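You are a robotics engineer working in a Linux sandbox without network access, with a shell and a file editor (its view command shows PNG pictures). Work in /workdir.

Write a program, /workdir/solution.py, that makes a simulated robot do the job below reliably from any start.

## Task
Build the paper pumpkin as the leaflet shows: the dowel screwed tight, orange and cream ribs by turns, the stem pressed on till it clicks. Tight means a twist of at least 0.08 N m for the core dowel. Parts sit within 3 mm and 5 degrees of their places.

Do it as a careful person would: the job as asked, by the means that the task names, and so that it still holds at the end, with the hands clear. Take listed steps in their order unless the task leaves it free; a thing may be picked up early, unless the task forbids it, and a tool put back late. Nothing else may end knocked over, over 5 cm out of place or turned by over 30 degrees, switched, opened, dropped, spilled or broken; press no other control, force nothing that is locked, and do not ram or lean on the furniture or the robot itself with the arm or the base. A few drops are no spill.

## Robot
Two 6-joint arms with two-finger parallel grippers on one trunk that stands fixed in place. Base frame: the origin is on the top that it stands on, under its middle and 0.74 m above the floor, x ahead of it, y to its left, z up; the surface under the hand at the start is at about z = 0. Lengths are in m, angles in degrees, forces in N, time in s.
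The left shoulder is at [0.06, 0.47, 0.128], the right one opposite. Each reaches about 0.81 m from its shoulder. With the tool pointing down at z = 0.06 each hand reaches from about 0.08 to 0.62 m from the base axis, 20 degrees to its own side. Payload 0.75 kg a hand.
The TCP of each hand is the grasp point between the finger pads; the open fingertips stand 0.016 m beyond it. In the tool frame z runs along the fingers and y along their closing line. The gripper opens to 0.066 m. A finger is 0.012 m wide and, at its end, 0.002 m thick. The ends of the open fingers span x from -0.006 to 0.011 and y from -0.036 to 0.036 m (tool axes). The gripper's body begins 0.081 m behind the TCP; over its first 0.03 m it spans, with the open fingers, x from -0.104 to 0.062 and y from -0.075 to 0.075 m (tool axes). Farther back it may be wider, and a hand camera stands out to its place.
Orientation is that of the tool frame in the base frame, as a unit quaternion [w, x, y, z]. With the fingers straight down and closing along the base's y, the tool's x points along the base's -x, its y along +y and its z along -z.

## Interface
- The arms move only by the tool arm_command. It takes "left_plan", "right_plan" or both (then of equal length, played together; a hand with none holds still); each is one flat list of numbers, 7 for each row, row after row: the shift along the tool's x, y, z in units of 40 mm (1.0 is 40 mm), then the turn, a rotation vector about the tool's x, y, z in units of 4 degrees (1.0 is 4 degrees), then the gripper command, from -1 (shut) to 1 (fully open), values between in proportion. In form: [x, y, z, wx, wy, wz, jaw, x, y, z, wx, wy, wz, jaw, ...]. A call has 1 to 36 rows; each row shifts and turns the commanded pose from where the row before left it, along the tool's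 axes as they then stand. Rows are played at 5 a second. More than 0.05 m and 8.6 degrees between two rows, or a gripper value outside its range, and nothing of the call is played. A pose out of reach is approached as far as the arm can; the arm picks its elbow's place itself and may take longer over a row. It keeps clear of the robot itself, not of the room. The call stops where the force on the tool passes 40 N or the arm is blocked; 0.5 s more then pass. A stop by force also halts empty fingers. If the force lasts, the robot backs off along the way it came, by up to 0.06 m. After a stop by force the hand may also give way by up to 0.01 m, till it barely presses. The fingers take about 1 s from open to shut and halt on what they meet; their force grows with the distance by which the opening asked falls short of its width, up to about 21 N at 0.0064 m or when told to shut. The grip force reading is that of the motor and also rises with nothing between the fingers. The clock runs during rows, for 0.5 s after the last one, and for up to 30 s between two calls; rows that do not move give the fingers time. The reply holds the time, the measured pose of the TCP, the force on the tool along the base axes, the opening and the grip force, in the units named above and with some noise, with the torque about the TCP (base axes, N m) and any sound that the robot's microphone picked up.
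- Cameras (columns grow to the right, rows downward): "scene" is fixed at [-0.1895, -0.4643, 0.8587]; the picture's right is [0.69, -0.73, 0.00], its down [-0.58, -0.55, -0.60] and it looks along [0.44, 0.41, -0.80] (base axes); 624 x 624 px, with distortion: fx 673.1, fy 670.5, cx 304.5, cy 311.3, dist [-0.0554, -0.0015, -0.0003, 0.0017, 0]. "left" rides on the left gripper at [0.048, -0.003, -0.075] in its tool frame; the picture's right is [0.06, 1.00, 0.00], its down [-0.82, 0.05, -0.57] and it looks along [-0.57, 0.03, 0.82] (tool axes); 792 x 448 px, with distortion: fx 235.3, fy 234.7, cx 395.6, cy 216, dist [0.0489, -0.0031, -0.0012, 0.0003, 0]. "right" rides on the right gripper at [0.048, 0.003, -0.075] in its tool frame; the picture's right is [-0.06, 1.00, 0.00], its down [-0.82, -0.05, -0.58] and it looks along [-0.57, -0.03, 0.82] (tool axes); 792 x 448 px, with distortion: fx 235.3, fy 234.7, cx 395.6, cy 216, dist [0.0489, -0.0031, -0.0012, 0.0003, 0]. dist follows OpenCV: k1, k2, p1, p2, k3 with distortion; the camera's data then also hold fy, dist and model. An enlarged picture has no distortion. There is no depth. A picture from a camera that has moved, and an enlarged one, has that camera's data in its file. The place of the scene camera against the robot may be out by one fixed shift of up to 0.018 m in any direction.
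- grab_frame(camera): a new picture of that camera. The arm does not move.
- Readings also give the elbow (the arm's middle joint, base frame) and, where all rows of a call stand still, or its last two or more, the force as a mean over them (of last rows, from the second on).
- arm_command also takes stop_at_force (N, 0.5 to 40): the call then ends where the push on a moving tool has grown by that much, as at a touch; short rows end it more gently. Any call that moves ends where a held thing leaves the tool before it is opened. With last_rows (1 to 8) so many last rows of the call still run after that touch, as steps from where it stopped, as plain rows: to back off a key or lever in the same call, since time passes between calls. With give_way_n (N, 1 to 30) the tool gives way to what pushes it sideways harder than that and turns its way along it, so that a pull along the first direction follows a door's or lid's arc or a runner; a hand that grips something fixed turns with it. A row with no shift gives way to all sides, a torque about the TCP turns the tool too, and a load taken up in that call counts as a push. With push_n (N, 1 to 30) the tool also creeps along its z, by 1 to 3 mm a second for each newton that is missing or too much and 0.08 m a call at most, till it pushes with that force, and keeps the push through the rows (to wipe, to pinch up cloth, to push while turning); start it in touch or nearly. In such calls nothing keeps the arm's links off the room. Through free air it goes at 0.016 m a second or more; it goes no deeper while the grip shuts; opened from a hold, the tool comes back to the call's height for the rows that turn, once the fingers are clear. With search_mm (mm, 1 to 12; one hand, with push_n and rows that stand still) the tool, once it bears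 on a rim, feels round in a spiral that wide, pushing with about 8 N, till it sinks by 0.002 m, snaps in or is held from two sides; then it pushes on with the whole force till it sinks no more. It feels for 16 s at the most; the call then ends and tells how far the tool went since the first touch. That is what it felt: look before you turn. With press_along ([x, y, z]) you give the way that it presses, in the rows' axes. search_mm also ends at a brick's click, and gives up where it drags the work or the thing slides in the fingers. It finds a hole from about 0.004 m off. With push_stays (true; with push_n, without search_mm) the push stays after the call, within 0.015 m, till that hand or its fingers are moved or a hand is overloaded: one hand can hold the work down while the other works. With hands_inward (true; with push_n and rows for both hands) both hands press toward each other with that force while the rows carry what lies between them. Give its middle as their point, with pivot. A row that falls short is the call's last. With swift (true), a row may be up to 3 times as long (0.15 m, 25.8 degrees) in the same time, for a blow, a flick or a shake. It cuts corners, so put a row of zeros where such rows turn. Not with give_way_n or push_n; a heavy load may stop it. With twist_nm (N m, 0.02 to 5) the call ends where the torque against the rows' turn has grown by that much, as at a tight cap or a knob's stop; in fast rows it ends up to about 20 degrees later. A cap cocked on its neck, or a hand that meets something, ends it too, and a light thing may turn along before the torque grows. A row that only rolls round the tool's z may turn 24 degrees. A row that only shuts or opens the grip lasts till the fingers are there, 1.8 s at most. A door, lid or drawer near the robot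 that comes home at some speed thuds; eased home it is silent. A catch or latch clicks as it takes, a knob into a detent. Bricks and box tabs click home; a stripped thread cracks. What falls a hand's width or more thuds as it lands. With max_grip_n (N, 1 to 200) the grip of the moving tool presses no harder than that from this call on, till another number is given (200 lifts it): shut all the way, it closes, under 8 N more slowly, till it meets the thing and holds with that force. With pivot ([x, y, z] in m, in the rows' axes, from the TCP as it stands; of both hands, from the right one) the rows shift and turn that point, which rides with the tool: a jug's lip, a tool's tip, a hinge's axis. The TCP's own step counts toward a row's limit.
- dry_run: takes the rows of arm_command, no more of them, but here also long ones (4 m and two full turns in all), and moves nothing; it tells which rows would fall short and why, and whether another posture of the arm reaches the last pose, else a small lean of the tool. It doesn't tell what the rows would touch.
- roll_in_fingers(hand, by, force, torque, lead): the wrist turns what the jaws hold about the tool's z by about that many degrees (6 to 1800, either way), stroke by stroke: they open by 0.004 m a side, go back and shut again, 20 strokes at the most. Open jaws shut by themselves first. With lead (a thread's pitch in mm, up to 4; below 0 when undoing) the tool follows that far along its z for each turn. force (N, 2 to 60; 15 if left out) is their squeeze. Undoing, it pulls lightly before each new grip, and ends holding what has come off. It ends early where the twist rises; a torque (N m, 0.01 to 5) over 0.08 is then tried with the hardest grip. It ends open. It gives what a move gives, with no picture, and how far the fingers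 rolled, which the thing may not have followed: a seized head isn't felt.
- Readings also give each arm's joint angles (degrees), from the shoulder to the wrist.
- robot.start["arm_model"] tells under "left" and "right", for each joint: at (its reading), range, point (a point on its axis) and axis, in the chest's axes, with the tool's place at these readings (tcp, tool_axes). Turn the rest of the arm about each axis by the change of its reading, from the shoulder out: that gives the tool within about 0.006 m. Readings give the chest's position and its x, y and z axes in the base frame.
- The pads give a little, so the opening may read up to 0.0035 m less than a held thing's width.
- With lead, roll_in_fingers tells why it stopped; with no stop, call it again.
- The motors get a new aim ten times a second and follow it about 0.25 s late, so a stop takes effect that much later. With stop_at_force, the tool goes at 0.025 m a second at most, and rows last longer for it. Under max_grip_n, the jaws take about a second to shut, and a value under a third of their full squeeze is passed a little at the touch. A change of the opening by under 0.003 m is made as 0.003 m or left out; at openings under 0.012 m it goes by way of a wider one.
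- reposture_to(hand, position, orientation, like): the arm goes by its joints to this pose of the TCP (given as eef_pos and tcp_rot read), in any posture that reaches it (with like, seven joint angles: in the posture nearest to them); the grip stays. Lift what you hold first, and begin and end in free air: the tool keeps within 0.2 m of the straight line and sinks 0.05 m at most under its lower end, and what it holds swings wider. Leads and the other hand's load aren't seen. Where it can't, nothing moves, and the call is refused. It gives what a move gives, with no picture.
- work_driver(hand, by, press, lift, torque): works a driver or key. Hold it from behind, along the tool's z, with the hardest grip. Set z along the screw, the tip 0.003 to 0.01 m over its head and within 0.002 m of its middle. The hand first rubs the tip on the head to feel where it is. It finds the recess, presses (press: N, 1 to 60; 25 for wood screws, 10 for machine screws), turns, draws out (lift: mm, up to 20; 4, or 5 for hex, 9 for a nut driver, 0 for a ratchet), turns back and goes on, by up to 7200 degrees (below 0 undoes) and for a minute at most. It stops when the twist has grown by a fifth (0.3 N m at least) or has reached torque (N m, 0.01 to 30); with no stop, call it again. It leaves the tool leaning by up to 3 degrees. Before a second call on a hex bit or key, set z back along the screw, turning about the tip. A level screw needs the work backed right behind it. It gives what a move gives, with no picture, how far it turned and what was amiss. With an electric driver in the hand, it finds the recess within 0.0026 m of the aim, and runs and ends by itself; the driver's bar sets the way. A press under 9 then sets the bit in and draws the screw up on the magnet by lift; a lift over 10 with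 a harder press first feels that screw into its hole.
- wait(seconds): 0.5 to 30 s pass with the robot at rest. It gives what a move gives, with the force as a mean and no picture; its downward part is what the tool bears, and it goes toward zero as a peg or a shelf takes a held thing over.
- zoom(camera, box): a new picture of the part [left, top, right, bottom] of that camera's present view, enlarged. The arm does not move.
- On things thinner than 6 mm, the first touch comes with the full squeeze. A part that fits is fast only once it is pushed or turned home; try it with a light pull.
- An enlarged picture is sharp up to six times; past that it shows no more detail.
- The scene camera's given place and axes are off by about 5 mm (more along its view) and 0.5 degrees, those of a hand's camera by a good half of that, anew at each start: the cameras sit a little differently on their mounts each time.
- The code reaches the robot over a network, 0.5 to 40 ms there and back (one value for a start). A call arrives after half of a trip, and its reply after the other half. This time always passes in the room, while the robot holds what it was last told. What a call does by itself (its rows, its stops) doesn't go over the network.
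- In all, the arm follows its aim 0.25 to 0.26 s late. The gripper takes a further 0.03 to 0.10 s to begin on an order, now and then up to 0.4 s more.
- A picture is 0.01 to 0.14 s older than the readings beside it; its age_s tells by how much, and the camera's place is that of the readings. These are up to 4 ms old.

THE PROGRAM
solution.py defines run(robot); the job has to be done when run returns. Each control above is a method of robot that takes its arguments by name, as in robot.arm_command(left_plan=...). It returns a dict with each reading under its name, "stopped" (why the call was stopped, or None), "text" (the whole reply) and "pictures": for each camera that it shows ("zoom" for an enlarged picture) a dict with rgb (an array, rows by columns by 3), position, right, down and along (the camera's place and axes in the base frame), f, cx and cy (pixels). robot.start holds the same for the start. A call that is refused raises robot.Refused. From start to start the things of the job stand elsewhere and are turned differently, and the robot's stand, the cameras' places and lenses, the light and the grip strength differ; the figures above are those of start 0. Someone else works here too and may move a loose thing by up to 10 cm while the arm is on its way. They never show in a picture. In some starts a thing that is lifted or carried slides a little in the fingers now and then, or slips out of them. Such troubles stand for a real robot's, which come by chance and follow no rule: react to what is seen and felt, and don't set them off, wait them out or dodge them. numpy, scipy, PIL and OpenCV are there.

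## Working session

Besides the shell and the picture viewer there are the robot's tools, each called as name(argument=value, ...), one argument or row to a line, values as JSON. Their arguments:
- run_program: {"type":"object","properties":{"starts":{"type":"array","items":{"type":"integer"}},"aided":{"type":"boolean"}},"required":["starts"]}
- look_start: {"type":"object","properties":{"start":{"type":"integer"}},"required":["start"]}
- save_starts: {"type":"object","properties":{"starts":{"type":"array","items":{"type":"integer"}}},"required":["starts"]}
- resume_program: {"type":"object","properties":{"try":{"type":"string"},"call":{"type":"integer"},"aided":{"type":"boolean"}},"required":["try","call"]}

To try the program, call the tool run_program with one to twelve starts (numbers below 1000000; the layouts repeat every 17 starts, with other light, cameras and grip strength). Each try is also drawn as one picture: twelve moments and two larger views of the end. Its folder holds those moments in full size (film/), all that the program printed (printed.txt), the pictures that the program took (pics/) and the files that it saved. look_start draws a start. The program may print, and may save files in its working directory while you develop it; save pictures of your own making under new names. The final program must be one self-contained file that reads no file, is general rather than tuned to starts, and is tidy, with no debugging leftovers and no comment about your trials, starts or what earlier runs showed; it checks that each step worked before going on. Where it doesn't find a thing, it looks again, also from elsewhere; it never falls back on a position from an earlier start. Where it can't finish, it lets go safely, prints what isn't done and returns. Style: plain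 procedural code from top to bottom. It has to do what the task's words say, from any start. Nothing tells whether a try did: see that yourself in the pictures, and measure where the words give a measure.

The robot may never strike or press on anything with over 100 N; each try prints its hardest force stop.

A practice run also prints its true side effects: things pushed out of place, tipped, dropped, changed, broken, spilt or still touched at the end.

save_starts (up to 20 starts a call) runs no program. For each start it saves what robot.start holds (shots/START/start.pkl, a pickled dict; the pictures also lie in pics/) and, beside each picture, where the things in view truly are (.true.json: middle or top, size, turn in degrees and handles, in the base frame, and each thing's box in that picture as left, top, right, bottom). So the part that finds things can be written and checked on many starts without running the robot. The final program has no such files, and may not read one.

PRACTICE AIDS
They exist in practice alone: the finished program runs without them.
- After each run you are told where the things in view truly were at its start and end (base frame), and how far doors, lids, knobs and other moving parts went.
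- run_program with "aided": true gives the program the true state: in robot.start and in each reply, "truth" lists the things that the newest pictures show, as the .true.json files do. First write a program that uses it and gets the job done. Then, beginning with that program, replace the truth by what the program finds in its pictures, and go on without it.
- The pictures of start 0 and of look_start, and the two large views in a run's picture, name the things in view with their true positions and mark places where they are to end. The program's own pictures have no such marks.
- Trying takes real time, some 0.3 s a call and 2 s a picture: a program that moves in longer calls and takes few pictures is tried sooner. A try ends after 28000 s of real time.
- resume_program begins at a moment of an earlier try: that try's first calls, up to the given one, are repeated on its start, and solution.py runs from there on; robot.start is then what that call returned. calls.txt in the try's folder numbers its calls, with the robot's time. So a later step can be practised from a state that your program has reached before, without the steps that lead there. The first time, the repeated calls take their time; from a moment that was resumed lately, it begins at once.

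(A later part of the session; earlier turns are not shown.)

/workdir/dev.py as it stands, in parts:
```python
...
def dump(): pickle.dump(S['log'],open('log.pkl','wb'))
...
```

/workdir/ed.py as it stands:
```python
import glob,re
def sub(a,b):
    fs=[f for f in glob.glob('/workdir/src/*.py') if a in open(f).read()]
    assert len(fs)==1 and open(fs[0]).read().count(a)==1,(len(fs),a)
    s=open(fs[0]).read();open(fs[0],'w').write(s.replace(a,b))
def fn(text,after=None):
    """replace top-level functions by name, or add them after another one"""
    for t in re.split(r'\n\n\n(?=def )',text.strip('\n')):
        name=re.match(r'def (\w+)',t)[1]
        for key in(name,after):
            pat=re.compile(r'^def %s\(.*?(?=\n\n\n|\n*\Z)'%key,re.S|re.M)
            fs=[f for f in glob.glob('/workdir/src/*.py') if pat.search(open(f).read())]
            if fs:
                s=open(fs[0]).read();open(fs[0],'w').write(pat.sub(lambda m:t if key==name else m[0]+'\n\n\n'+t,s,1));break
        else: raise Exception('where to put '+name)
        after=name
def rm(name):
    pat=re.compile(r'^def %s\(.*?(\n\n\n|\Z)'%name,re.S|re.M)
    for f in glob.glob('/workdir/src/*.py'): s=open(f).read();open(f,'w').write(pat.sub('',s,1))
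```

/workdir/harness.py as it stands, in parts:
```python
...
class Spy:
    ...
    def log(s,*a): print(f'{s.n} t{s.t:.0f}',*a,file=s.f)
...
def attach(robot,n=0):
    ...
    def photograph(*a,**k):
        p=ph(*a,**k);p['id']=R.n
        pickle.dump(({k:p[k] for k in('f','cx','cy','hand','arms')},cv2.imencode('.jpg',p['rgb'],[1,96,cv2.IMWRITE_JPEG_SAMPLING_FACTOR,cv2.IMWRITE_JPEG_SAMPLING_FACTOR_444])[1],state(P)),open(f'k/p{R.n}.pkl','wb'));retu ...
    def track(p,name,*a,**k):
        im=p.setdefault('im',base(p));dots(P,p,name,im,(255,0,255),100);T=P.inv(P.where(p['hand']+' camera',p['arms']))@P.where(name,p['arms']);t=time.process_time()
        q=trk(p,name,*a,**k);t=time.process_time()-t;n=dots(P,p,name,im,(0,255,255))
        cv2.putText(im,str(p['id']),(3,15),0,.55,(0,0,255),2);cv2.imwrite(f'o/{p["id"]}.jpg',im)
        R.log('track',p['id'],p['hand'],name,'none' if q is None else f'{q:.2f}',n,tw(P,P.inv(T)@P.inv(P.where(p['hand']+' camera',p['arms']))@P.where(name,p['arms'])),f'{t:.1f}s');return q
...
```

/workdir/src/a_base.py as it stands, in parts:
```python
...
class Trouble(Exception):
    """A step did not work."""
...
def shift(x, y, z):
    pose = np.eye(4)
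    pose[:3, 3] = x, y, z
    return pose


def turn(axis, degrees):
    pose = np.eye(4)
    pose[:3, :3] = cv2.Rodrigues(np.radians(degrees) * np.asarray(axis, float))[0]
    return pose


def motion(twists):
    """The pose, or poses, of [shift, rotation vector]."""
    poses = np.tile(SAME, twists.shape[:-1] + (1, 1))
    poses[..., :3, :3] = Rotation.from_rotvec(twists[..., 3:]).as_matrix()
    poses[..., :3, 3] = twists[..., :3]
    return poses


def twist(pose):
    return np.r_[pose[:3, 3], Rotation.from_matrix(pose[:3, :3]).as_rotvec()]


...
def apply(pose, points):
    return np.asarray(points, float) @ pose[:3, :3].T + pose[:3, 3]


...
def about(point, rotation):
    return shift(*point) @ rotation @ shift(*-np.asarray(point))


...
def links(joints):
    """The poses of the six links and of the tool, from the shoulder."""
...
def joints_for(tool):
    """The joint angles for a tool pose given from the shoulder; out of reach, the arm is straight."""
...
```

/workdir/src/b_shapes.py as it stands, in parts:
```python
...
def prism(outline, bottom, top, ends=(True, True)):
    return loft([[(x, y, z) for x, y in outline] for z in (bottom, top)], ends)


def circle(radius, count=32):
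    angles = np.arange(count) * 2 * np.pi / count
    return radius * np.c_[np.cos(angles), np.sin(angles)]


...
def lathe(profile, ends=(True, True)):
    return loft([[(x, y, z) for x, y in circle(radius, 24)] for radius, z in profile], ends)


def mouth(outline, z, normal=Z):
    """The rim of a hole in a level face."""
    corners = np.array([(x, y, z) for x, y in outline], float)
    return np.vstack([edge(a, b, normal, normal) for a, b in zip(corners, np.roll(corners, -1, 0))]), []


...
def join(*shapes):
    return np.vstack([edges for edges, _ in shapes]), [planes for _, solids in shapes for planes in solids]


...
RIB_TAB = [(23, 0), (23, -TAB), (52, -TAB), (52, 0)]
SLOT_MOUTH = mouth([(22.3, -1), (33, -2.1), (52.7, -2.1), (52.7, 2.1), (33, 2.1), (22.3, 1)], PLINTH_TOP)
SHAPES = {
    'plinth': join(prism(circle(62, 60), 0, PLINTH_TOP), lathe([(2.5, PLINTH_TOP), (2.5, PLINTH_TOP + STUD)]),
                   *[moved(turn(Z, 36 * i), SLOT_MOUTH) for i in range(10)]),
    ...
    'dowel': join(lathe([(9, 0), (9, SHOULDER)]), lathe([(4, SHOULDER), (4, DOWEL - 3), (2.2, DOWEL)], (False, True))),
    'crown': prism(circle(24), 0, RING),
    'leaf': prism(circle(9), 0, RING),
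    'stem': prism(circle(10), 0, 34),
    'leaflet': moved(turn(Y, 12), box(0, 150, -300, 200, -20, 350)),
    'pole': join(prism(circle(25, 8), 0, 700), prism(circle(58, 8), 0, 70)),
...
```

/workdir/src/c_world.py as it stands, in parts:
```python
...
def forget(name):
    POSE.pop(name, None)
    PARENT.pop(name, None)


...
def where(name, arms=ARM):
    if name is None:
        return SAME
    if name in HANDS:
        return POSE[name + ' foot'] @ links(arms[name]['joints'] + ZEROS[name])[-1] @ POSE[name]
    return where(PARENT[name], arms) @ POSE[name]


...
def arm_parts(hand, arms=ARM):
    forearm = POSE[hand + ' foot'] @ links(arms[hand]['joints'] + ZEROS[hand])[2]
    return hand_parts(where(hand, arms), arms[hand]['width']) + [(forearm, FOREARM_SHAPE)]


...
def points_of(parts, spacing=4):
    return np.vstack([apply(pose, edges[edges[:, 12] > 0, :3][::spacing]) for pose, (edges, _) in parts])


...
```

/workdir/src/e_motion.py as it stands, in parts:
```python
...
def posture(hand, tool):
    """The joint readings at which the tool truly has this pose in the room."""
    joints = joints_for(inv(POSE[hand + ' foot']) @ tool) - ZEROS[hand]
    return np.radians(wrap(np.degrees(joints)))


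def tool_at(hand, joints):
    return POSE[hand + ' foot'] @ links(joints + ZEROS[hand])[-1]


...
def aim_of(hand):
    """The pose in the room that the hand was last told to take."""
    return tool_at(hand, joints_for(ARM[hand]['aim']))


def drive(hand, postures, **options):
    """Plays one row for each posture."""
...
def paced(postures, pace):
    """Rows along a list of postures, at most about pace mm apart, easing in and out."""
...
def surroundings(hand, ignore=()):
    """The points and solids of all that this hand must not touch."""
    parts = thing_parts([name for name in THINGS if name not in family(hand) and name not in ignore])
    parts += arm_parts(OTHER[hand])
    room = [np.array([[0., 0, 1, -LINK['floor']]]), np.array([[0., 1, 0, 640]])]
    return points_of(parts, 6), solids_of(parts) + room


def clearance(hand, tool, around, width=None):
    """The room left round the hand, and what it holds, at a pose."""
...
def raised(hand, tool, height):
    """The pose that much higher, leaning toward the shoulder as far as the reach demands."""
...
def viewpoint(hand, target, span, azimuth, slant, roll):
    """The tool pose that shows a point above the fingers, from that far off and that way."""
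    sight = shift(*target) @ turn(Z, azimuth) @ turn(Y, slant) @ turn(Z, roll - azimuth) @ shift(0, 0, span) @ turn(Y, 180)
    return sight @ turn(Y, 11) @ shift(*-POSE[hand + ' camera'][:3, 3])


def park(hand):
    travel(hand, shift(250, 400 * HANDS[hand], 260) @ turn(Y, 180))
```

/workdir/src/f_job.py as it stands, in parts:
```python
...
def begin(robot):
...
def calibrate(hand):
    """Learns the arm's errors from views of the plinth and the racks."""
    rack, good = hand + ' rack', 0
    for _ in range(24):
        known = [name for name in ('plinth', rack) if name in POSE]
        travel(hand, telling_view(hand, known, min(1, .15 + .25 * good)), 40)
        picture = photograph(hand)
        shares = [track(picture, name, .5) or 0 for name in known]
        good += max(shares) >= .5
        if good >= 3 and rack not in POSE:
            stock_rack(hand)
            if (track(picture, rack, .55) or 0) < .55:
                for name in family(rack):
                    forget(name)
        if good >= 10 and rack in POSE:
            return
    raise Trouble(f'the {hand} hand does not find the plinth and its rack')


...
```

View /workdir/v/a.png

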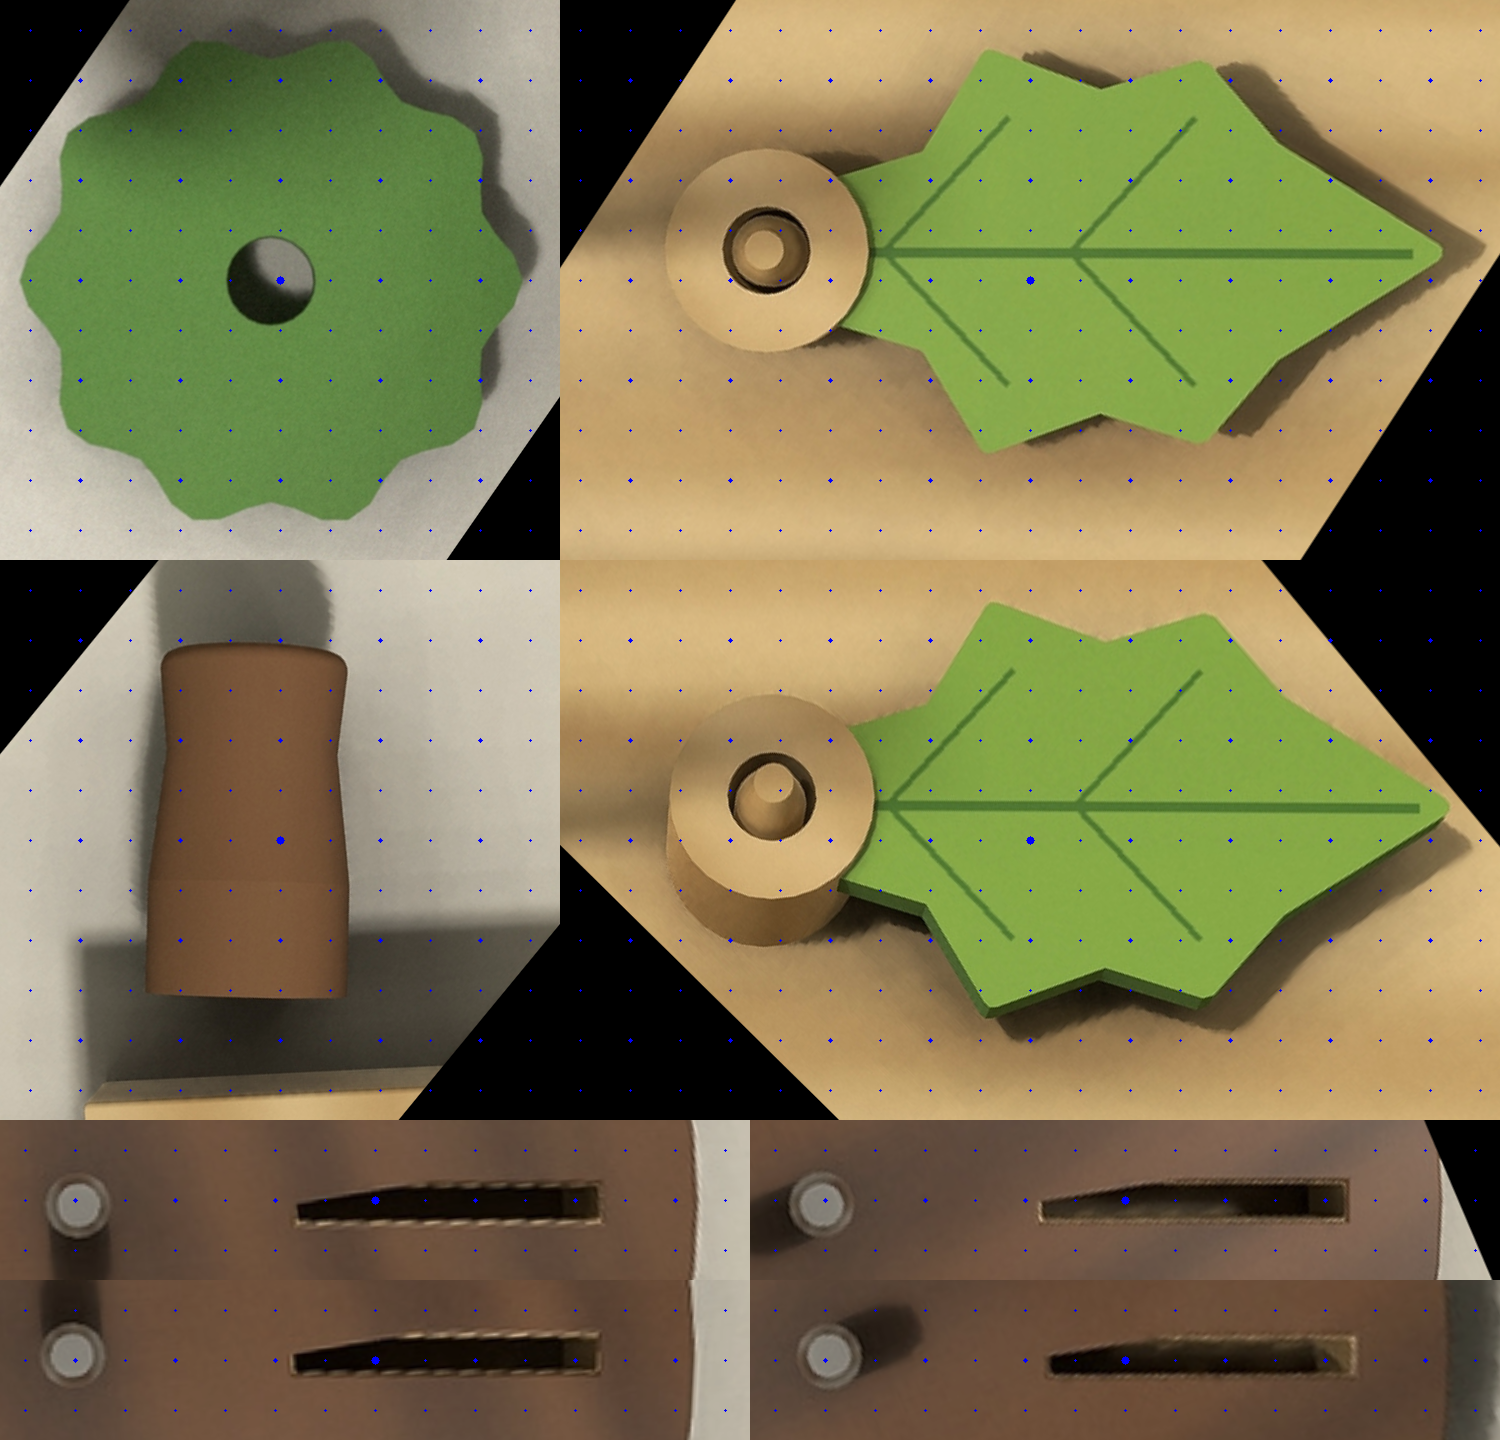

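```bash
cd /workdir; python3 - <<'E'
from ed import *
fn('''
def room_along(hand, postures, around):
    """The least clearance on the way through these postures."""
    room = 60
    for start, end in zip(postures, postures[1:]):
        way = np.linspace(start, end, 3 + int(np.max(abs(end - start) * [25, 25, 20, 15, 15, 6])))
        for joints in way[RANDOM.permutation(len(way))]:
            room = min(room, clearance(hand, tool_at(hand, joints), around))
            if room < 8:
                return room
    return room


def travel(hand, tool, pace=30):
    """Goes to a pose through free air: up as far as needed, across (if need be by a detour), and down."""
    around, here = surroundings(hand), where(hand)
    best = -np.inf, None
    for attempt in range(160):
        level = min(here[2, 3], tool[2, 3]) + 20 * (attempt % 16)
        up, down = ([posture(hand, raised(hand, end, height)) for height in np.linspace(0, max(level - end[2, 3], 0), 6)]
                    for end in (here, tool))
        detour = RANDOM.normal(0, (.1, .06, .06, .05, .05, 0)) * np.sqrt(attempt // 16)
        middle = np.clip((up[-1] + down[-1]) / 2 + detour, LOWEST, HIGHEST)
        room = room_along(hand, [up[-1], middle, down[-1]], around)
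        if room > best[0] + 2:
            best = room, up[1:] + [middle] + down[::-1]
        if room > 22:
            break
    if best[0] < 8:
        raise Trouble(f'the {hand} hand has no free way')
    postures = paced([joints_for(ARM[hand]['aim'])] + best[1], pace)
    drive(hand, postures + postures[-1:])
''','raised')
sub("track(picture, name, .5) or 0","track(picture, name, .62) or 0");sub("max(shares) >= .5","max(shares) >= .62");sub("(track(picture, rack, .55) or 0) < .55","(track(picture, rack, .7) or 0) < .7")
sub("[(22.3, -1), (33, -2.1), (52.7, -2.1), (52.7, 2.1), (33, 2.1), (22.3, 1)], PLINTH_TOP)","""[(22.3, -1.85), (52.6, -1.85), (52.6, 1.85), (33, 1.85), (22.3, 0)], PLINTH_TOP)
BLADE = [(66.5, .7), (50.5, 10.7), (43.3, 19.1), (32.9, 16.1), (21.6, 20.1), (15.2, 9.9), (6.8, 7.4)]
BLADE = [(x, -y) for x, y in BLADE[::-1]] + BLADE
STEM = [(10, 0), (10, 11), (8.5, 24), (9.2, 33.7)]""")
sub("lathe([(2.5, PLINTH_TOP), (2.5, PLINTH_TOP + STUD)])","lathe([(2.9, PLINTH_TOP), (2.9, PLINTH_TOP + STUD)])")
sub("""    'crown': prism(circle(24), 0, RING),
    'leaf': prism(circle(9), 0, RING),
    'stem': prism(circle(10), 0, 34),
""","""    'crown': (join(prism(circle(23.5 + 1.5 * np.cos(np.arange(60)[:, None] * np.pi / 3), 60), 0, RING),
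                   mouth(circle(4.35), RING), mouth(circle(4.35), 0, -Z))[0], prism(circle(22.5, 20), 0, RING)[1]),
    'leaf': join(lathe([(10, 0), (10, RING)]), prism(BLADE, 5, 7), mouth(circle(4.3), RING), mouth(circle(4.3), 0, -Z)),
    'stem': join(lathe(STEM), mouth(circle(4.5), 0, -Z)),
""")
E
cat > solution.py <<'E'
import sys;sys.path.insert(0,'/workdir')
from harness import *
def run(robot):
    P,R=attach(robot);g=P.__dict__;globals().update({k:v for k,v in g.items() if k not in('run','fmt','tw') and k[0]!='_'})
    st=int(os.getcwd().split('start')[-1])
    if st==2:
        P.run(R);LINK['floor']=0
        travel('left',viewpoint('left',np.array([300,-120,300]),300,100,80,-80))
        for a in(0,90,-45):
            travel('right',shift(300,-120,200)@turn(Z,a)@turn(Y,180));p=P.photograph('left',points_of(arm_parts('right')[:4]));log('HAND',p['id'])
        return
    begin(R);LINK['floor']=0;LINK['robot']=R
    if st==3:
        park('left');park('right');out=[];h='right';q0=joints_for(ARM[h]['aim'])
        while len(out)<200:
            q=np.radians(RANDOM.uniform([-20,-60,60,-50,50,-175],[60,20,175,50,128,175]))
            if tool_at(h,q)[2,3]<10:continue
            Q=paced([q0,q],40)
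            if len(Q)>36:continue
            rows=[];aim=ARM[h]['aim']
            for j in Q: T=links(j)[-1];s=twist(inv(aim)@T);aim=T;rows+=[*s[:3]/40,*np.degrees(s[3:])/4,1]
            r=robot.dry_run(right_plan=[float(x) for x in rows]);out.append((Q,r))
        pickle.dump(out,open('dry.pkl','wb'));return
    h='left';forget('plinth');park('right')
    for trial in range(10):
        T=shift(230+RANDOM.uniform(-40,40),RANDOM.uniform(-30,40),170)@turn(Z,RANDOM.uniform(-90,60))@turn(Y,180);T=raised(h,T,0);T[:2,3]+=[-5,15]
        travel(h,raised(h,T,70));travel(h,shift(0,0,8)@T,10);pt=[0,0,95];E=[];n=0
        for i in range(22):
            here=where(h);miss=apply(T,pt)-apply(here,pt);skew=twist(T@inv(here))[3:]
            E.append(f'{norm(miss[:2]):.1f}/{miss[2]:.0f}')
            if norm(miss[:2])<.3 and abs(miss[2])<1.5:
                T=shift(0,0,-2)@T;miss[2]-=2;E[-1]+='*';n+=1
                if n==4:break
            aim=shift(*miss*[.8,.8,.8])@about(apply(aim_of(h),pt),motion(np.r_[0,0,0,skew*.5]))@aim_of(h)
            if st==4: rows=[aim]
            if st==5: rows=[aim@turn(Z,2),aim]
            if st==6: rows=[shift(*v,0)@aim for v in((1.2,1.2),(-1,-1),(.7,-.7),(-.5,.5),(0,0))]
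            if st==7: rows=[shift(0,0,4)@aim,shift(0,0,2)@aim,aim]
            drive(h,[posture(h,a) for a in rows])
        log(' '.join(E),np.degrees(skew))
E
```

```text
(no output)
```

run_program(
  starts=[2,3,4,5,6,7],
  aided=true,
)

```text
start 2: the program ran to its end; ended at 100 s after 50 calls; force stops 0; side effects: none; picture: runs/013_start2/film.png
truly, at the start (base frame, m): pumpkin plinth middle [0.3, -0.072, 0.016], turned -87.0 degrees; orange pumpkin rib middle [0.237, 0.158, 0.062], turned -90.0 degrees; cream pumpkin rib middle [0.237, -0.248, 0.062], turned -90.0 degrees; orange pumpkin rib middle [0.28, 0.158, 0.062], turned -90.0 degrees; cream pumpkin rib middle [0.28, -0.248, 0.062], turned -90.0 degrees; orange pumpkin rib middle [0.323, 0.158, 0.062], turned -90.0 degrees; cream pumpkin rib middle [0.323, -0.248, 0.062], turned -90.0 degrees; orange pumpkin rib middle [0.366, 0.158, 0.062], turned -90.0 degrees; cream pumpkin rib middle [0.366, -0.248, 0.062], turned -90.0 degrees; orange pumpkin rib middle [0.409, 0.158, 0.062], turned -90.0 degrees; cream pumpkin rib middle [0.409, -0.248, 0.062], turned -90.0 degrees; pumpkin crown middle [0.421, 0.056, 0.004], turned 72.0 degrees; pumpkin leaf middle [0.239, -0.374, 0.022], turned 23.0 degrees; pumpkin leaf middle [0.323, -0.353, 0.022], turned -90.0 degrees; core dowel middle [0.368, 0.27, 0.07], turned 90.0 degrees; pumpkin stem middle [0.413, -0.429, 0.017], turned 143.0 degrees
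truly, at the end (base frame, m): pumpkin plinth middle [0.3, -0.072, 0.016], turned -87.0 degrees; orange pumpkin rib middle [0.237, 0.158, 0.062], turned -90.0 degrees; cream pumpkin rib middle [0.237, -0.248, 0.062], turned -90.0 degrees; orange pumpkin rib middle [0.28, 0.158, 0.062], turned -90.0 degrees; cream pumpkin rib middle [0.28, -0.248, 0.062], turned -90.0 degrees; orange pumpkin rib middle [0.323, 0.158, 0.062], turned -90.0 degrees; cream pumpkin rib middle [0.323, -0.248, 0.062], turned -90.0 degrees; orange pumpkin rib middle [0.366, 0.158, 0.062], turned -90.0 degrees; cream pumpkin rib middle [0.366, -0.248, 0.062], turned -90.0 degrees; orange pumpkin rib middle [0.409, 0.158, 0.062], turned -90.0 degrees; cream pumpkin rib middle [0.409, -0.248, 0.062], turned -90.0 degrees; pumpkin crown middle [0.421, 0.056, 0.004], turned 72.0 degrees; pumpkin leaf middle [0.239, -0.374, 0.022], turned 23.0 degrees; pumpkin leaf middle [0.323, -0.353, 0.022], turned -90.0 degrees; core dowel middle [0.368, 0.27, 0.07], turned 90.0 degrees; pumpkin stem middle [0.413, -0.429, 0.017], turned 143.0 degrees

start 3: the program ran to its end; ended at 9 s after 202 calls; force stops 0; side effects: none; picture: runs/013_start3/film.png
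truly, at the start (base frame, m): pumpkin plinth middle [0.28, -0.028, 0.016], turned -66.0 degrees; orange pumpkin rib middle [0.237, 0.158, 0.062], turned -90.0 degrees; cream pumpkin rib middle [0.237, -0.248, 0.062], turned -90.0 degrees; orange pumpkin rib middle [0.28, 0.158, 0.062], turned -90.0 degrees; cream pumpkin rib middle [0.28, -0.248, 0.062], turned -90.0 degrees; orange pumpkin rib middle [0.323, 0.158, 0.062], turned -90.0 degrees; cream pumpkin rib middle [0.323, -0.248, 0.062], turned -90.0 degrees; orange pumpkin rib middle [0.366, 0.158, 0.062], turned -90.0 degrees; cream pumpkin rib middle [0.366, -0.248, 0.062], turned -90.0 degrees; orange pumpkin rib middle [0.409, 0.158, 0.062], turned -90.0 degrees; cream pumpkin rib middle [0.409, -0.248, 0.062], turned -90.0 degrees; pumpkin crown middle [0.402, 0.326, 0.018], turned 22.0 degrees; pumpkin leaf middle [0.205, -0.38, 0.014], turned -53.0 degrees; pumpkin leaf middle [0.323, -0.353, 0.022], turned -90.0 degrees; core dowel middle [0.368, 0.27, 0.07], turned 90.0 degrees; pumpkin stem middle [0.396, -0.428, 0.017], turned 126.0 degrees
truly, at the end (base frame, m): pumpkin plinth middle [0.28, -0.028, 0.016], turned -66.0 degrees; orange pumpkin rib middle [0.237, 0.158, 0.062], turned -90.0 degrees; cream pumpkin rib middle [0.237, -0.248, 0.062], turned -90.0 degrees; orange pumpkin rib middle [0.28, 0.158, 0.062], turned -90.0 degrees; cream pumpkin rib middle [0.28, -0.248, 0.062], turned -90.0 degrees; orange pumpkin rib middle [0.323, 0.158, 0.062], turned -90.0 degrees; cream pumpkin rib middle [0.323, -0.248, 0.062], turned -90.0 degrees; orange pumpkin rib middle [0.366, 0.158, 0.062], turned -90.0 degrees; cream pumpkin rib middle [0.366, -0.248, 0.062], turned -90.0 degrees;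 orange pumpkin rib middle [0.409, 0.158, 0.062], turned -90.0 degrees; cream pumpkin rib middle [0.409, -0.248, 0.062], turned -90.0 degrees; pumpkin crown middle [0.402, 0.326, 0.018], turned 22.0 degrees; pumpkin leaf middle [0.205, -0.38, 0.014], turned -53.0 degrees; pumpkin leaf middle [0.323, -0.353, 0.022], turned -90.0 degrees; core dowel middle [0.368, 0.27, 0.07], turned 90.0 degrees; pumpkin stem middle [0.396, -0.428, 0.017], turned 126.0 degrees

start 4: the program ran to its end; ended at 198 s after 227 calls; force stops 0; side effects: none; picture: runs/013_start4/film.png
truly, at the start (base frame, m): pumpkin plinth middle [0.279, -0.014, 0.016], turned -109.0 degrees; orange pumpkin rib middle [0.257, 0.147, 0.062], turned -88.0 degrees; cream pumpkin rib middle [0.226, -0.225, 0.062], turned -103.0 degrees; orange pumpkin rib middle [0.3, 0.148, 0.062], turned -88.0 degrees; cream pumpkin rib middle [0.268, -0.235, 0.062], turned -103.0 degrees; orange pumpkin rib middle [0.343, 0.15, 0.062], turned -88.0 degrees; cream pumpkin rib middle [0.31, -0.245, 0.062], turned -103.0 degrees; orange pumpkin rib middle [0.386, 0.152, 0.062], turned -88.0 degrees; cream pumpkin rib middle [0.352, -0.255, 0.062], turned -103.0 degrees; orange pumpkin rib middle [0.429, 0.153, 0.062], turned -88.0 degrees; cream pumpkin rib middle [0.394, -0.265, 0.062], turned -103.0 degrees; pumpkin crown middle [0.203, 0.169, 0.004], turned 114.0 degrees; pumpkin leaf middle [0.147, -0.329, 0.002], turned 32.0 degrees; pumpkin leaf middle [0.286, -0.347, 0.022], turned -103.0 degrees; core dowel middle [0.384, 0.264, 0.07], turned 92.0 degrees; pumpkin stem middle [0.379, -0.417, 0.035], turned -133.0 degrees
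truly, at the end (base frame, m): pumpkin plinth middle [0.279, -0.014, 0.016], turned -109.0 degrees; orange pumpkin rib middle [0.257, 0.147, 0.062], turned -88.0 degrees; cream pumpkin rib middle [0.226, -0.225, 0.062], turned -103.0 degrees; orange pumpkin rib middle [0.3, 0.148, 0.062], turned -88.0 degrees; cream pumpkin rib middle [0.268, -0.235, 0.062], turned -103.0 degrees; orange pumpkin rib middle [0.343, 0.15, 0.062], turned -88.0 degrees; cream pumpkin rib middle [0.31, -0.245, 0.062], turned -103.0 degrees; orange pumpkin rib middle [0.386, 0.152, 0.062], turned -88.0 degrees; cream pumpkin rib middle [0.352, -0.255, 0.062], turned -103.0 degrees; orange pumpkin rib middle [0.429, 0.153, 0.062], turned -88.0 degrees; cream pumpkin rib middle [0.394, -0.265, 0.062], turned -103.0 degrees; pumpkin crown middle [0.203, 0.169, 0.004], turned 114.0 degrees; pumpkin leaf middle [0.147, -0.329, 0.002], turned 32.0 degrees; pumpkin leaf middle [0.286, -0.347, 0.022], turned -103.0 degrees; core dowel middle [0.384, 0.264, 0.07], turned 92.0 degrees; pumpkin stem middle [0.379, -0.417, 0.035], turned -133.0 degrees

start 5: the program ran to its end; ended at 251 s after 241 calls; force stops 0; side effects: none; picture: runs/013_start5/film.png
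truly, at the start (base frame, m): pumpkin plinth middle [0.31, -0.032, 0.016], turned -74.0 degrees; orange pumpkin rib middle [0.242, 0.146, 0.062], turned -91.0 degrees; cream pumpkin rib middle [0.252, -0.26, 0.062], turned -88.0 degrees; orange pumpkin rib middle [0.285, 0.145, 0.062], turned -91.0 degrees; cream pumpkin rib middle [0.295, -0.258, 0.062], turned -88.0 degrees; orange pumpkin rib middle [0.328, 0.144, 0.062], turned -91.0 degrees; cream pumpkin rib middle [0.338, -0.257, 0.062], turned -88.0 degrees; orange pumpkin rib middle [0.371, 0.143, 0.062], turned -91.0 degrees; cream pumpkin rib middle [0.381, -0.255, 0.062], turned -88.0 degrees; orange pumpkin rib middle [0.414, 0.142, 0.062], turned -91.0 degrees; cream pumpkin rib middle [0.424, -0.254, 0.062], turned -88.0 degrees; pumpkin crown middle [0.176, 0.243, 0.004], turned 33.0 degrees; pumpkin leaf middle [0.193, -0.327, 0.002], turned 125.0 degrees; pumpkin leaf middle [0.342, -0.362, 0.022], turned -88.0 degrees; core dowel middle [0.375, 0.255, 0.07], turned 89.0 degrees; pumpkin stem middle [0.45, -0.36, 0.035], turned -10.0 degrees
truly, at the end (base frame, m): pumpkin plinth middle [0.31, -0.032, 0.016], turned -74.0 degrees; orange pumpkin rib middle [0.242, 0.146, 0.062], turned -91.0 degrees; cream pumpkin rib middle [0.252, -0.26, 0.062], turned -88.0 degrees; orange pumpkin rib middle [0.285, 0.145, 0.062], turned -91.0 degrees; cream pumpkin rib middle [0.295, -0.258, 0.062], turned -88.0 degrees; orange pumpkin rib middle [0.328, 0.144, 0.062], turned -91.0 degrees; cream pumpkin rib middle [0.338, -0.257, 0.062], turned -88.0 degrees; orange pumpkin rib middle [0.371, 0.143, 0.062], turned -91.0 degrees; cream pumpkin rib middle [0.381, -0.255, 0.062], turned -88.0 degrees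; orange pumpkin rib middle [0.414, 0.142, 0.062], turned -91.0 degrees; cream pumpkin rib middle [0.424, -0.254, 0.062], turned -88.0 degrees; pumpkin crown middle [0.176, 0.243, 0.004], turned 33.0 degrees; pumpkin leaf middle [0.193, -0.327, 0.002], turned 125.0 degrees; pumpkin leaf middle [0.342, -0.362, 0.022], turned -88.0 degrees; core dowel middle [0.375, 0.255, 0.07], turned 89.0 degrees; pumpkin stem middle [0.45, -0.36, 0.035], turned -10.0 degrees

start 6: the program ran to its end; ended at 385 s after 238 calls; force stops 0; side effects: none; picture: runs/013_start6/film.png
truly, at the start (base frame, m): pumpkin plinth middle [0.306, -0.072, 0.016], turned -114.0 degrees; orange pumpkin rib middle [0.241, 0.155, 0.062], turned -90.0 degrees; cream pumpkin rib middle [0.238, -0.266, 0.062], turned -83.0 degrees; orange pumpkin rib middle [0.284, 0.155, 0.062], turned -90.0 degrees; cream pumpkin rib middle [0.281, -0.261, 0.062], turned -83.0 degrees; orange pumpkin rib middle [0.327, 0.155, 0.062], turned -90.0 degrees; cream pumpkin rib middle [0.323, -0.256, 0.062], turned -83.0 degrees; orange pumpkin rib middle [0.37, 0.156, 0.062], turned -90.0 degrees; cream pumpkin rib middle [0.366, -0.251, 0.062], turned -83.0 degrees; orange pumpkin rib middle [0.413, 0.156, 0.062], turned -90.0 degrees; cream pumpkin rib middle [0.409, -0.245, 0.062], turned -83.0 degrees; pumpkin crown middle [0.18, 0.13, 0.004], turned -97.0 degrees; pumpkin leaf middle [0.268, -0.436, 0.014], turned 132.0 degrees; pumpkin leaf middle [0.336, -0.36, 0.022], turned -83.0 degrees; core dowel middle [0.371, 0.268, 0.07], turned 90.0 degrees; pumpkin stem middle [0.487, -0.362, 0.017], turned -34.0 degrees
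truly, at the end (base frame, m): pumpkin plinth middle [0.306, -0.072, 0.016], turned -114.0 degrees; cream pumpkin rib middle [0.238, -0.266, 0.062], turned -83.0 degrees; orange pumpkin rib middle [0.284, 0.155, 0.062], turned -90.0 degrees; cream pumpkin rib middle [0.281, -0.261, 0.062], turned -83.0 degrees; orange pumpkin rib middle [0.327, 0.155, 0.062], turned -90.0 degrees; cream pumpkin rib middle [0.323, -0.256, 0.062], turned -83.0 degrees; orange pumpkin rib middle [0.37, 0.156, 0.062], turned -90.0 degrees; cream pumpkin rib middle [0.366, -0.251, 0.062], turned -83.0 degrees; orange pumpkin rib middle [0.413, 0.156, 0.062], turned -90.0 degrees; cream pumpkin rib middle [0.409, -0.245, 0.062], turned -83.0 degrees; pumpkin crown middle [0.18, 0.13, 0.004], turned -97.0 degrees; pumpkin leaf middle [0.268, -0.436, 0.014], turned 132.0 degrees; pumpkin leaf middle [0.336, -0.36, 0.022], turned -83.0 degrees; core dowel middle [0.371, 0.268, 0.07], turned 90.0 degrees; pumpkin stem middle [0.487, -0.362, 0.017], turned -34.0 degrees; left rib rack middle [0.327, 0.208, 0.014], turned -90.0 degrees

start 7: the program ran to its end; ended at 304 s after 241 calls; force stops 0; side effects: none; picture: runs/013_start7/film.png
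truly, at the start (base frame, m): pumpkin plinth middle [0.283, -0.025, 0.016], turned -104.0 degrees; orange pumpkin rib middle [0.217, 0.144, 0.062], turned -80.0 degrees; cream pumpkin rib middle [0.21, -0.258, 0.062], turned -87.0 degrees; orange pumpkin rib middle [0.259, 0.151, 0.062], turned -80.0 degrees; cream pumpkin rib middle [0.253, -0.256, 0.062], turned -87.0 degrees; orange pumpkin rib middle [0.301, 0.159, 0.062], turned -80.0 degrees; cream pumpkin rib middle [0.296, -0.254, 0.062], turned -87.0 degrees; orange pumpkin rib middle [0.344, 0.166, 0.062], turned -80.0 degrees; cream pumpkin rib middle [0.339, -0.252, 0.062], turned -87.0 degrees; orange pumpkin rib middle [0.386, 0.174, 0.062], turned -80.0 degrees; cream pumpkin rib middle [0.382, -0.25, 0.062], turned -87.0 degrees; pumpkin crown middle [0.201, 0.319, 0.015], turned -21.0 degrees; pumpkin leaf middle [0.222, -0.368, 0.022], turned 176.0 degrees; pumpkin leaf middle [0.301, -0.359, 0.022], turned -87.0 degrees; core dowel middle [0.326, 0.277, 0.07], turned 100.0 degrees; pumpkin stem middle [0.359, -0.454, 0.017], turned -114.0 degrees
truly, at the end (base frame, m): pumpkin plinth middle [0.283, -0.025, 0.016], turned -104.0 degrees; orange pumpkin rib middle [0.217, 0.144, 0.062], turned -80.0 degrees; cream pumpkin rib middle [0.21, -0.258, 0.062], turned -87.0 degrees; cream pumpkin rib middle [0.253, -0.256, 0.062], turned -87.0 degrees; orange pumpkin rib middle [0.301, 0.159, 0.062], turned -80.0 degrees; cream pumpkin rib middle [0.296, -0.254, 0.062], turned -87.0 degrees; orange pumpkin rib middle [0.344, 0.166, 0.062], turned -80.0 degrees; cream pumpkin rib middle [0.339, -0.252, 0.062], turned -87.0 degrees; orange pumpkin rib middle [0.386, 0.174, 0.062], turned -80.0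 degrees; cream pumpkin rib middle [0.382, -0.25, 0.062], turned -87.0 degrees; pumpkin crown middle [0.201, 0.319, 0.015], turned -21.0 degrees; pumpkin leaf middle [0.222, -0.368, 0.022], turned 176.0 degrees; pumpkin leaf middle [0.301, -0.359, 0.022], turned -87.0 degrees; core dowel middle [0.326, 0.277, 0.07], turned 100.0 degrees; pumpkin stem middle [0.359, -0.454, 0.017], turned -114.0 degrees; left rib rack middle [0.292, 0.21, 0.014], turned -80.0 degrees
```

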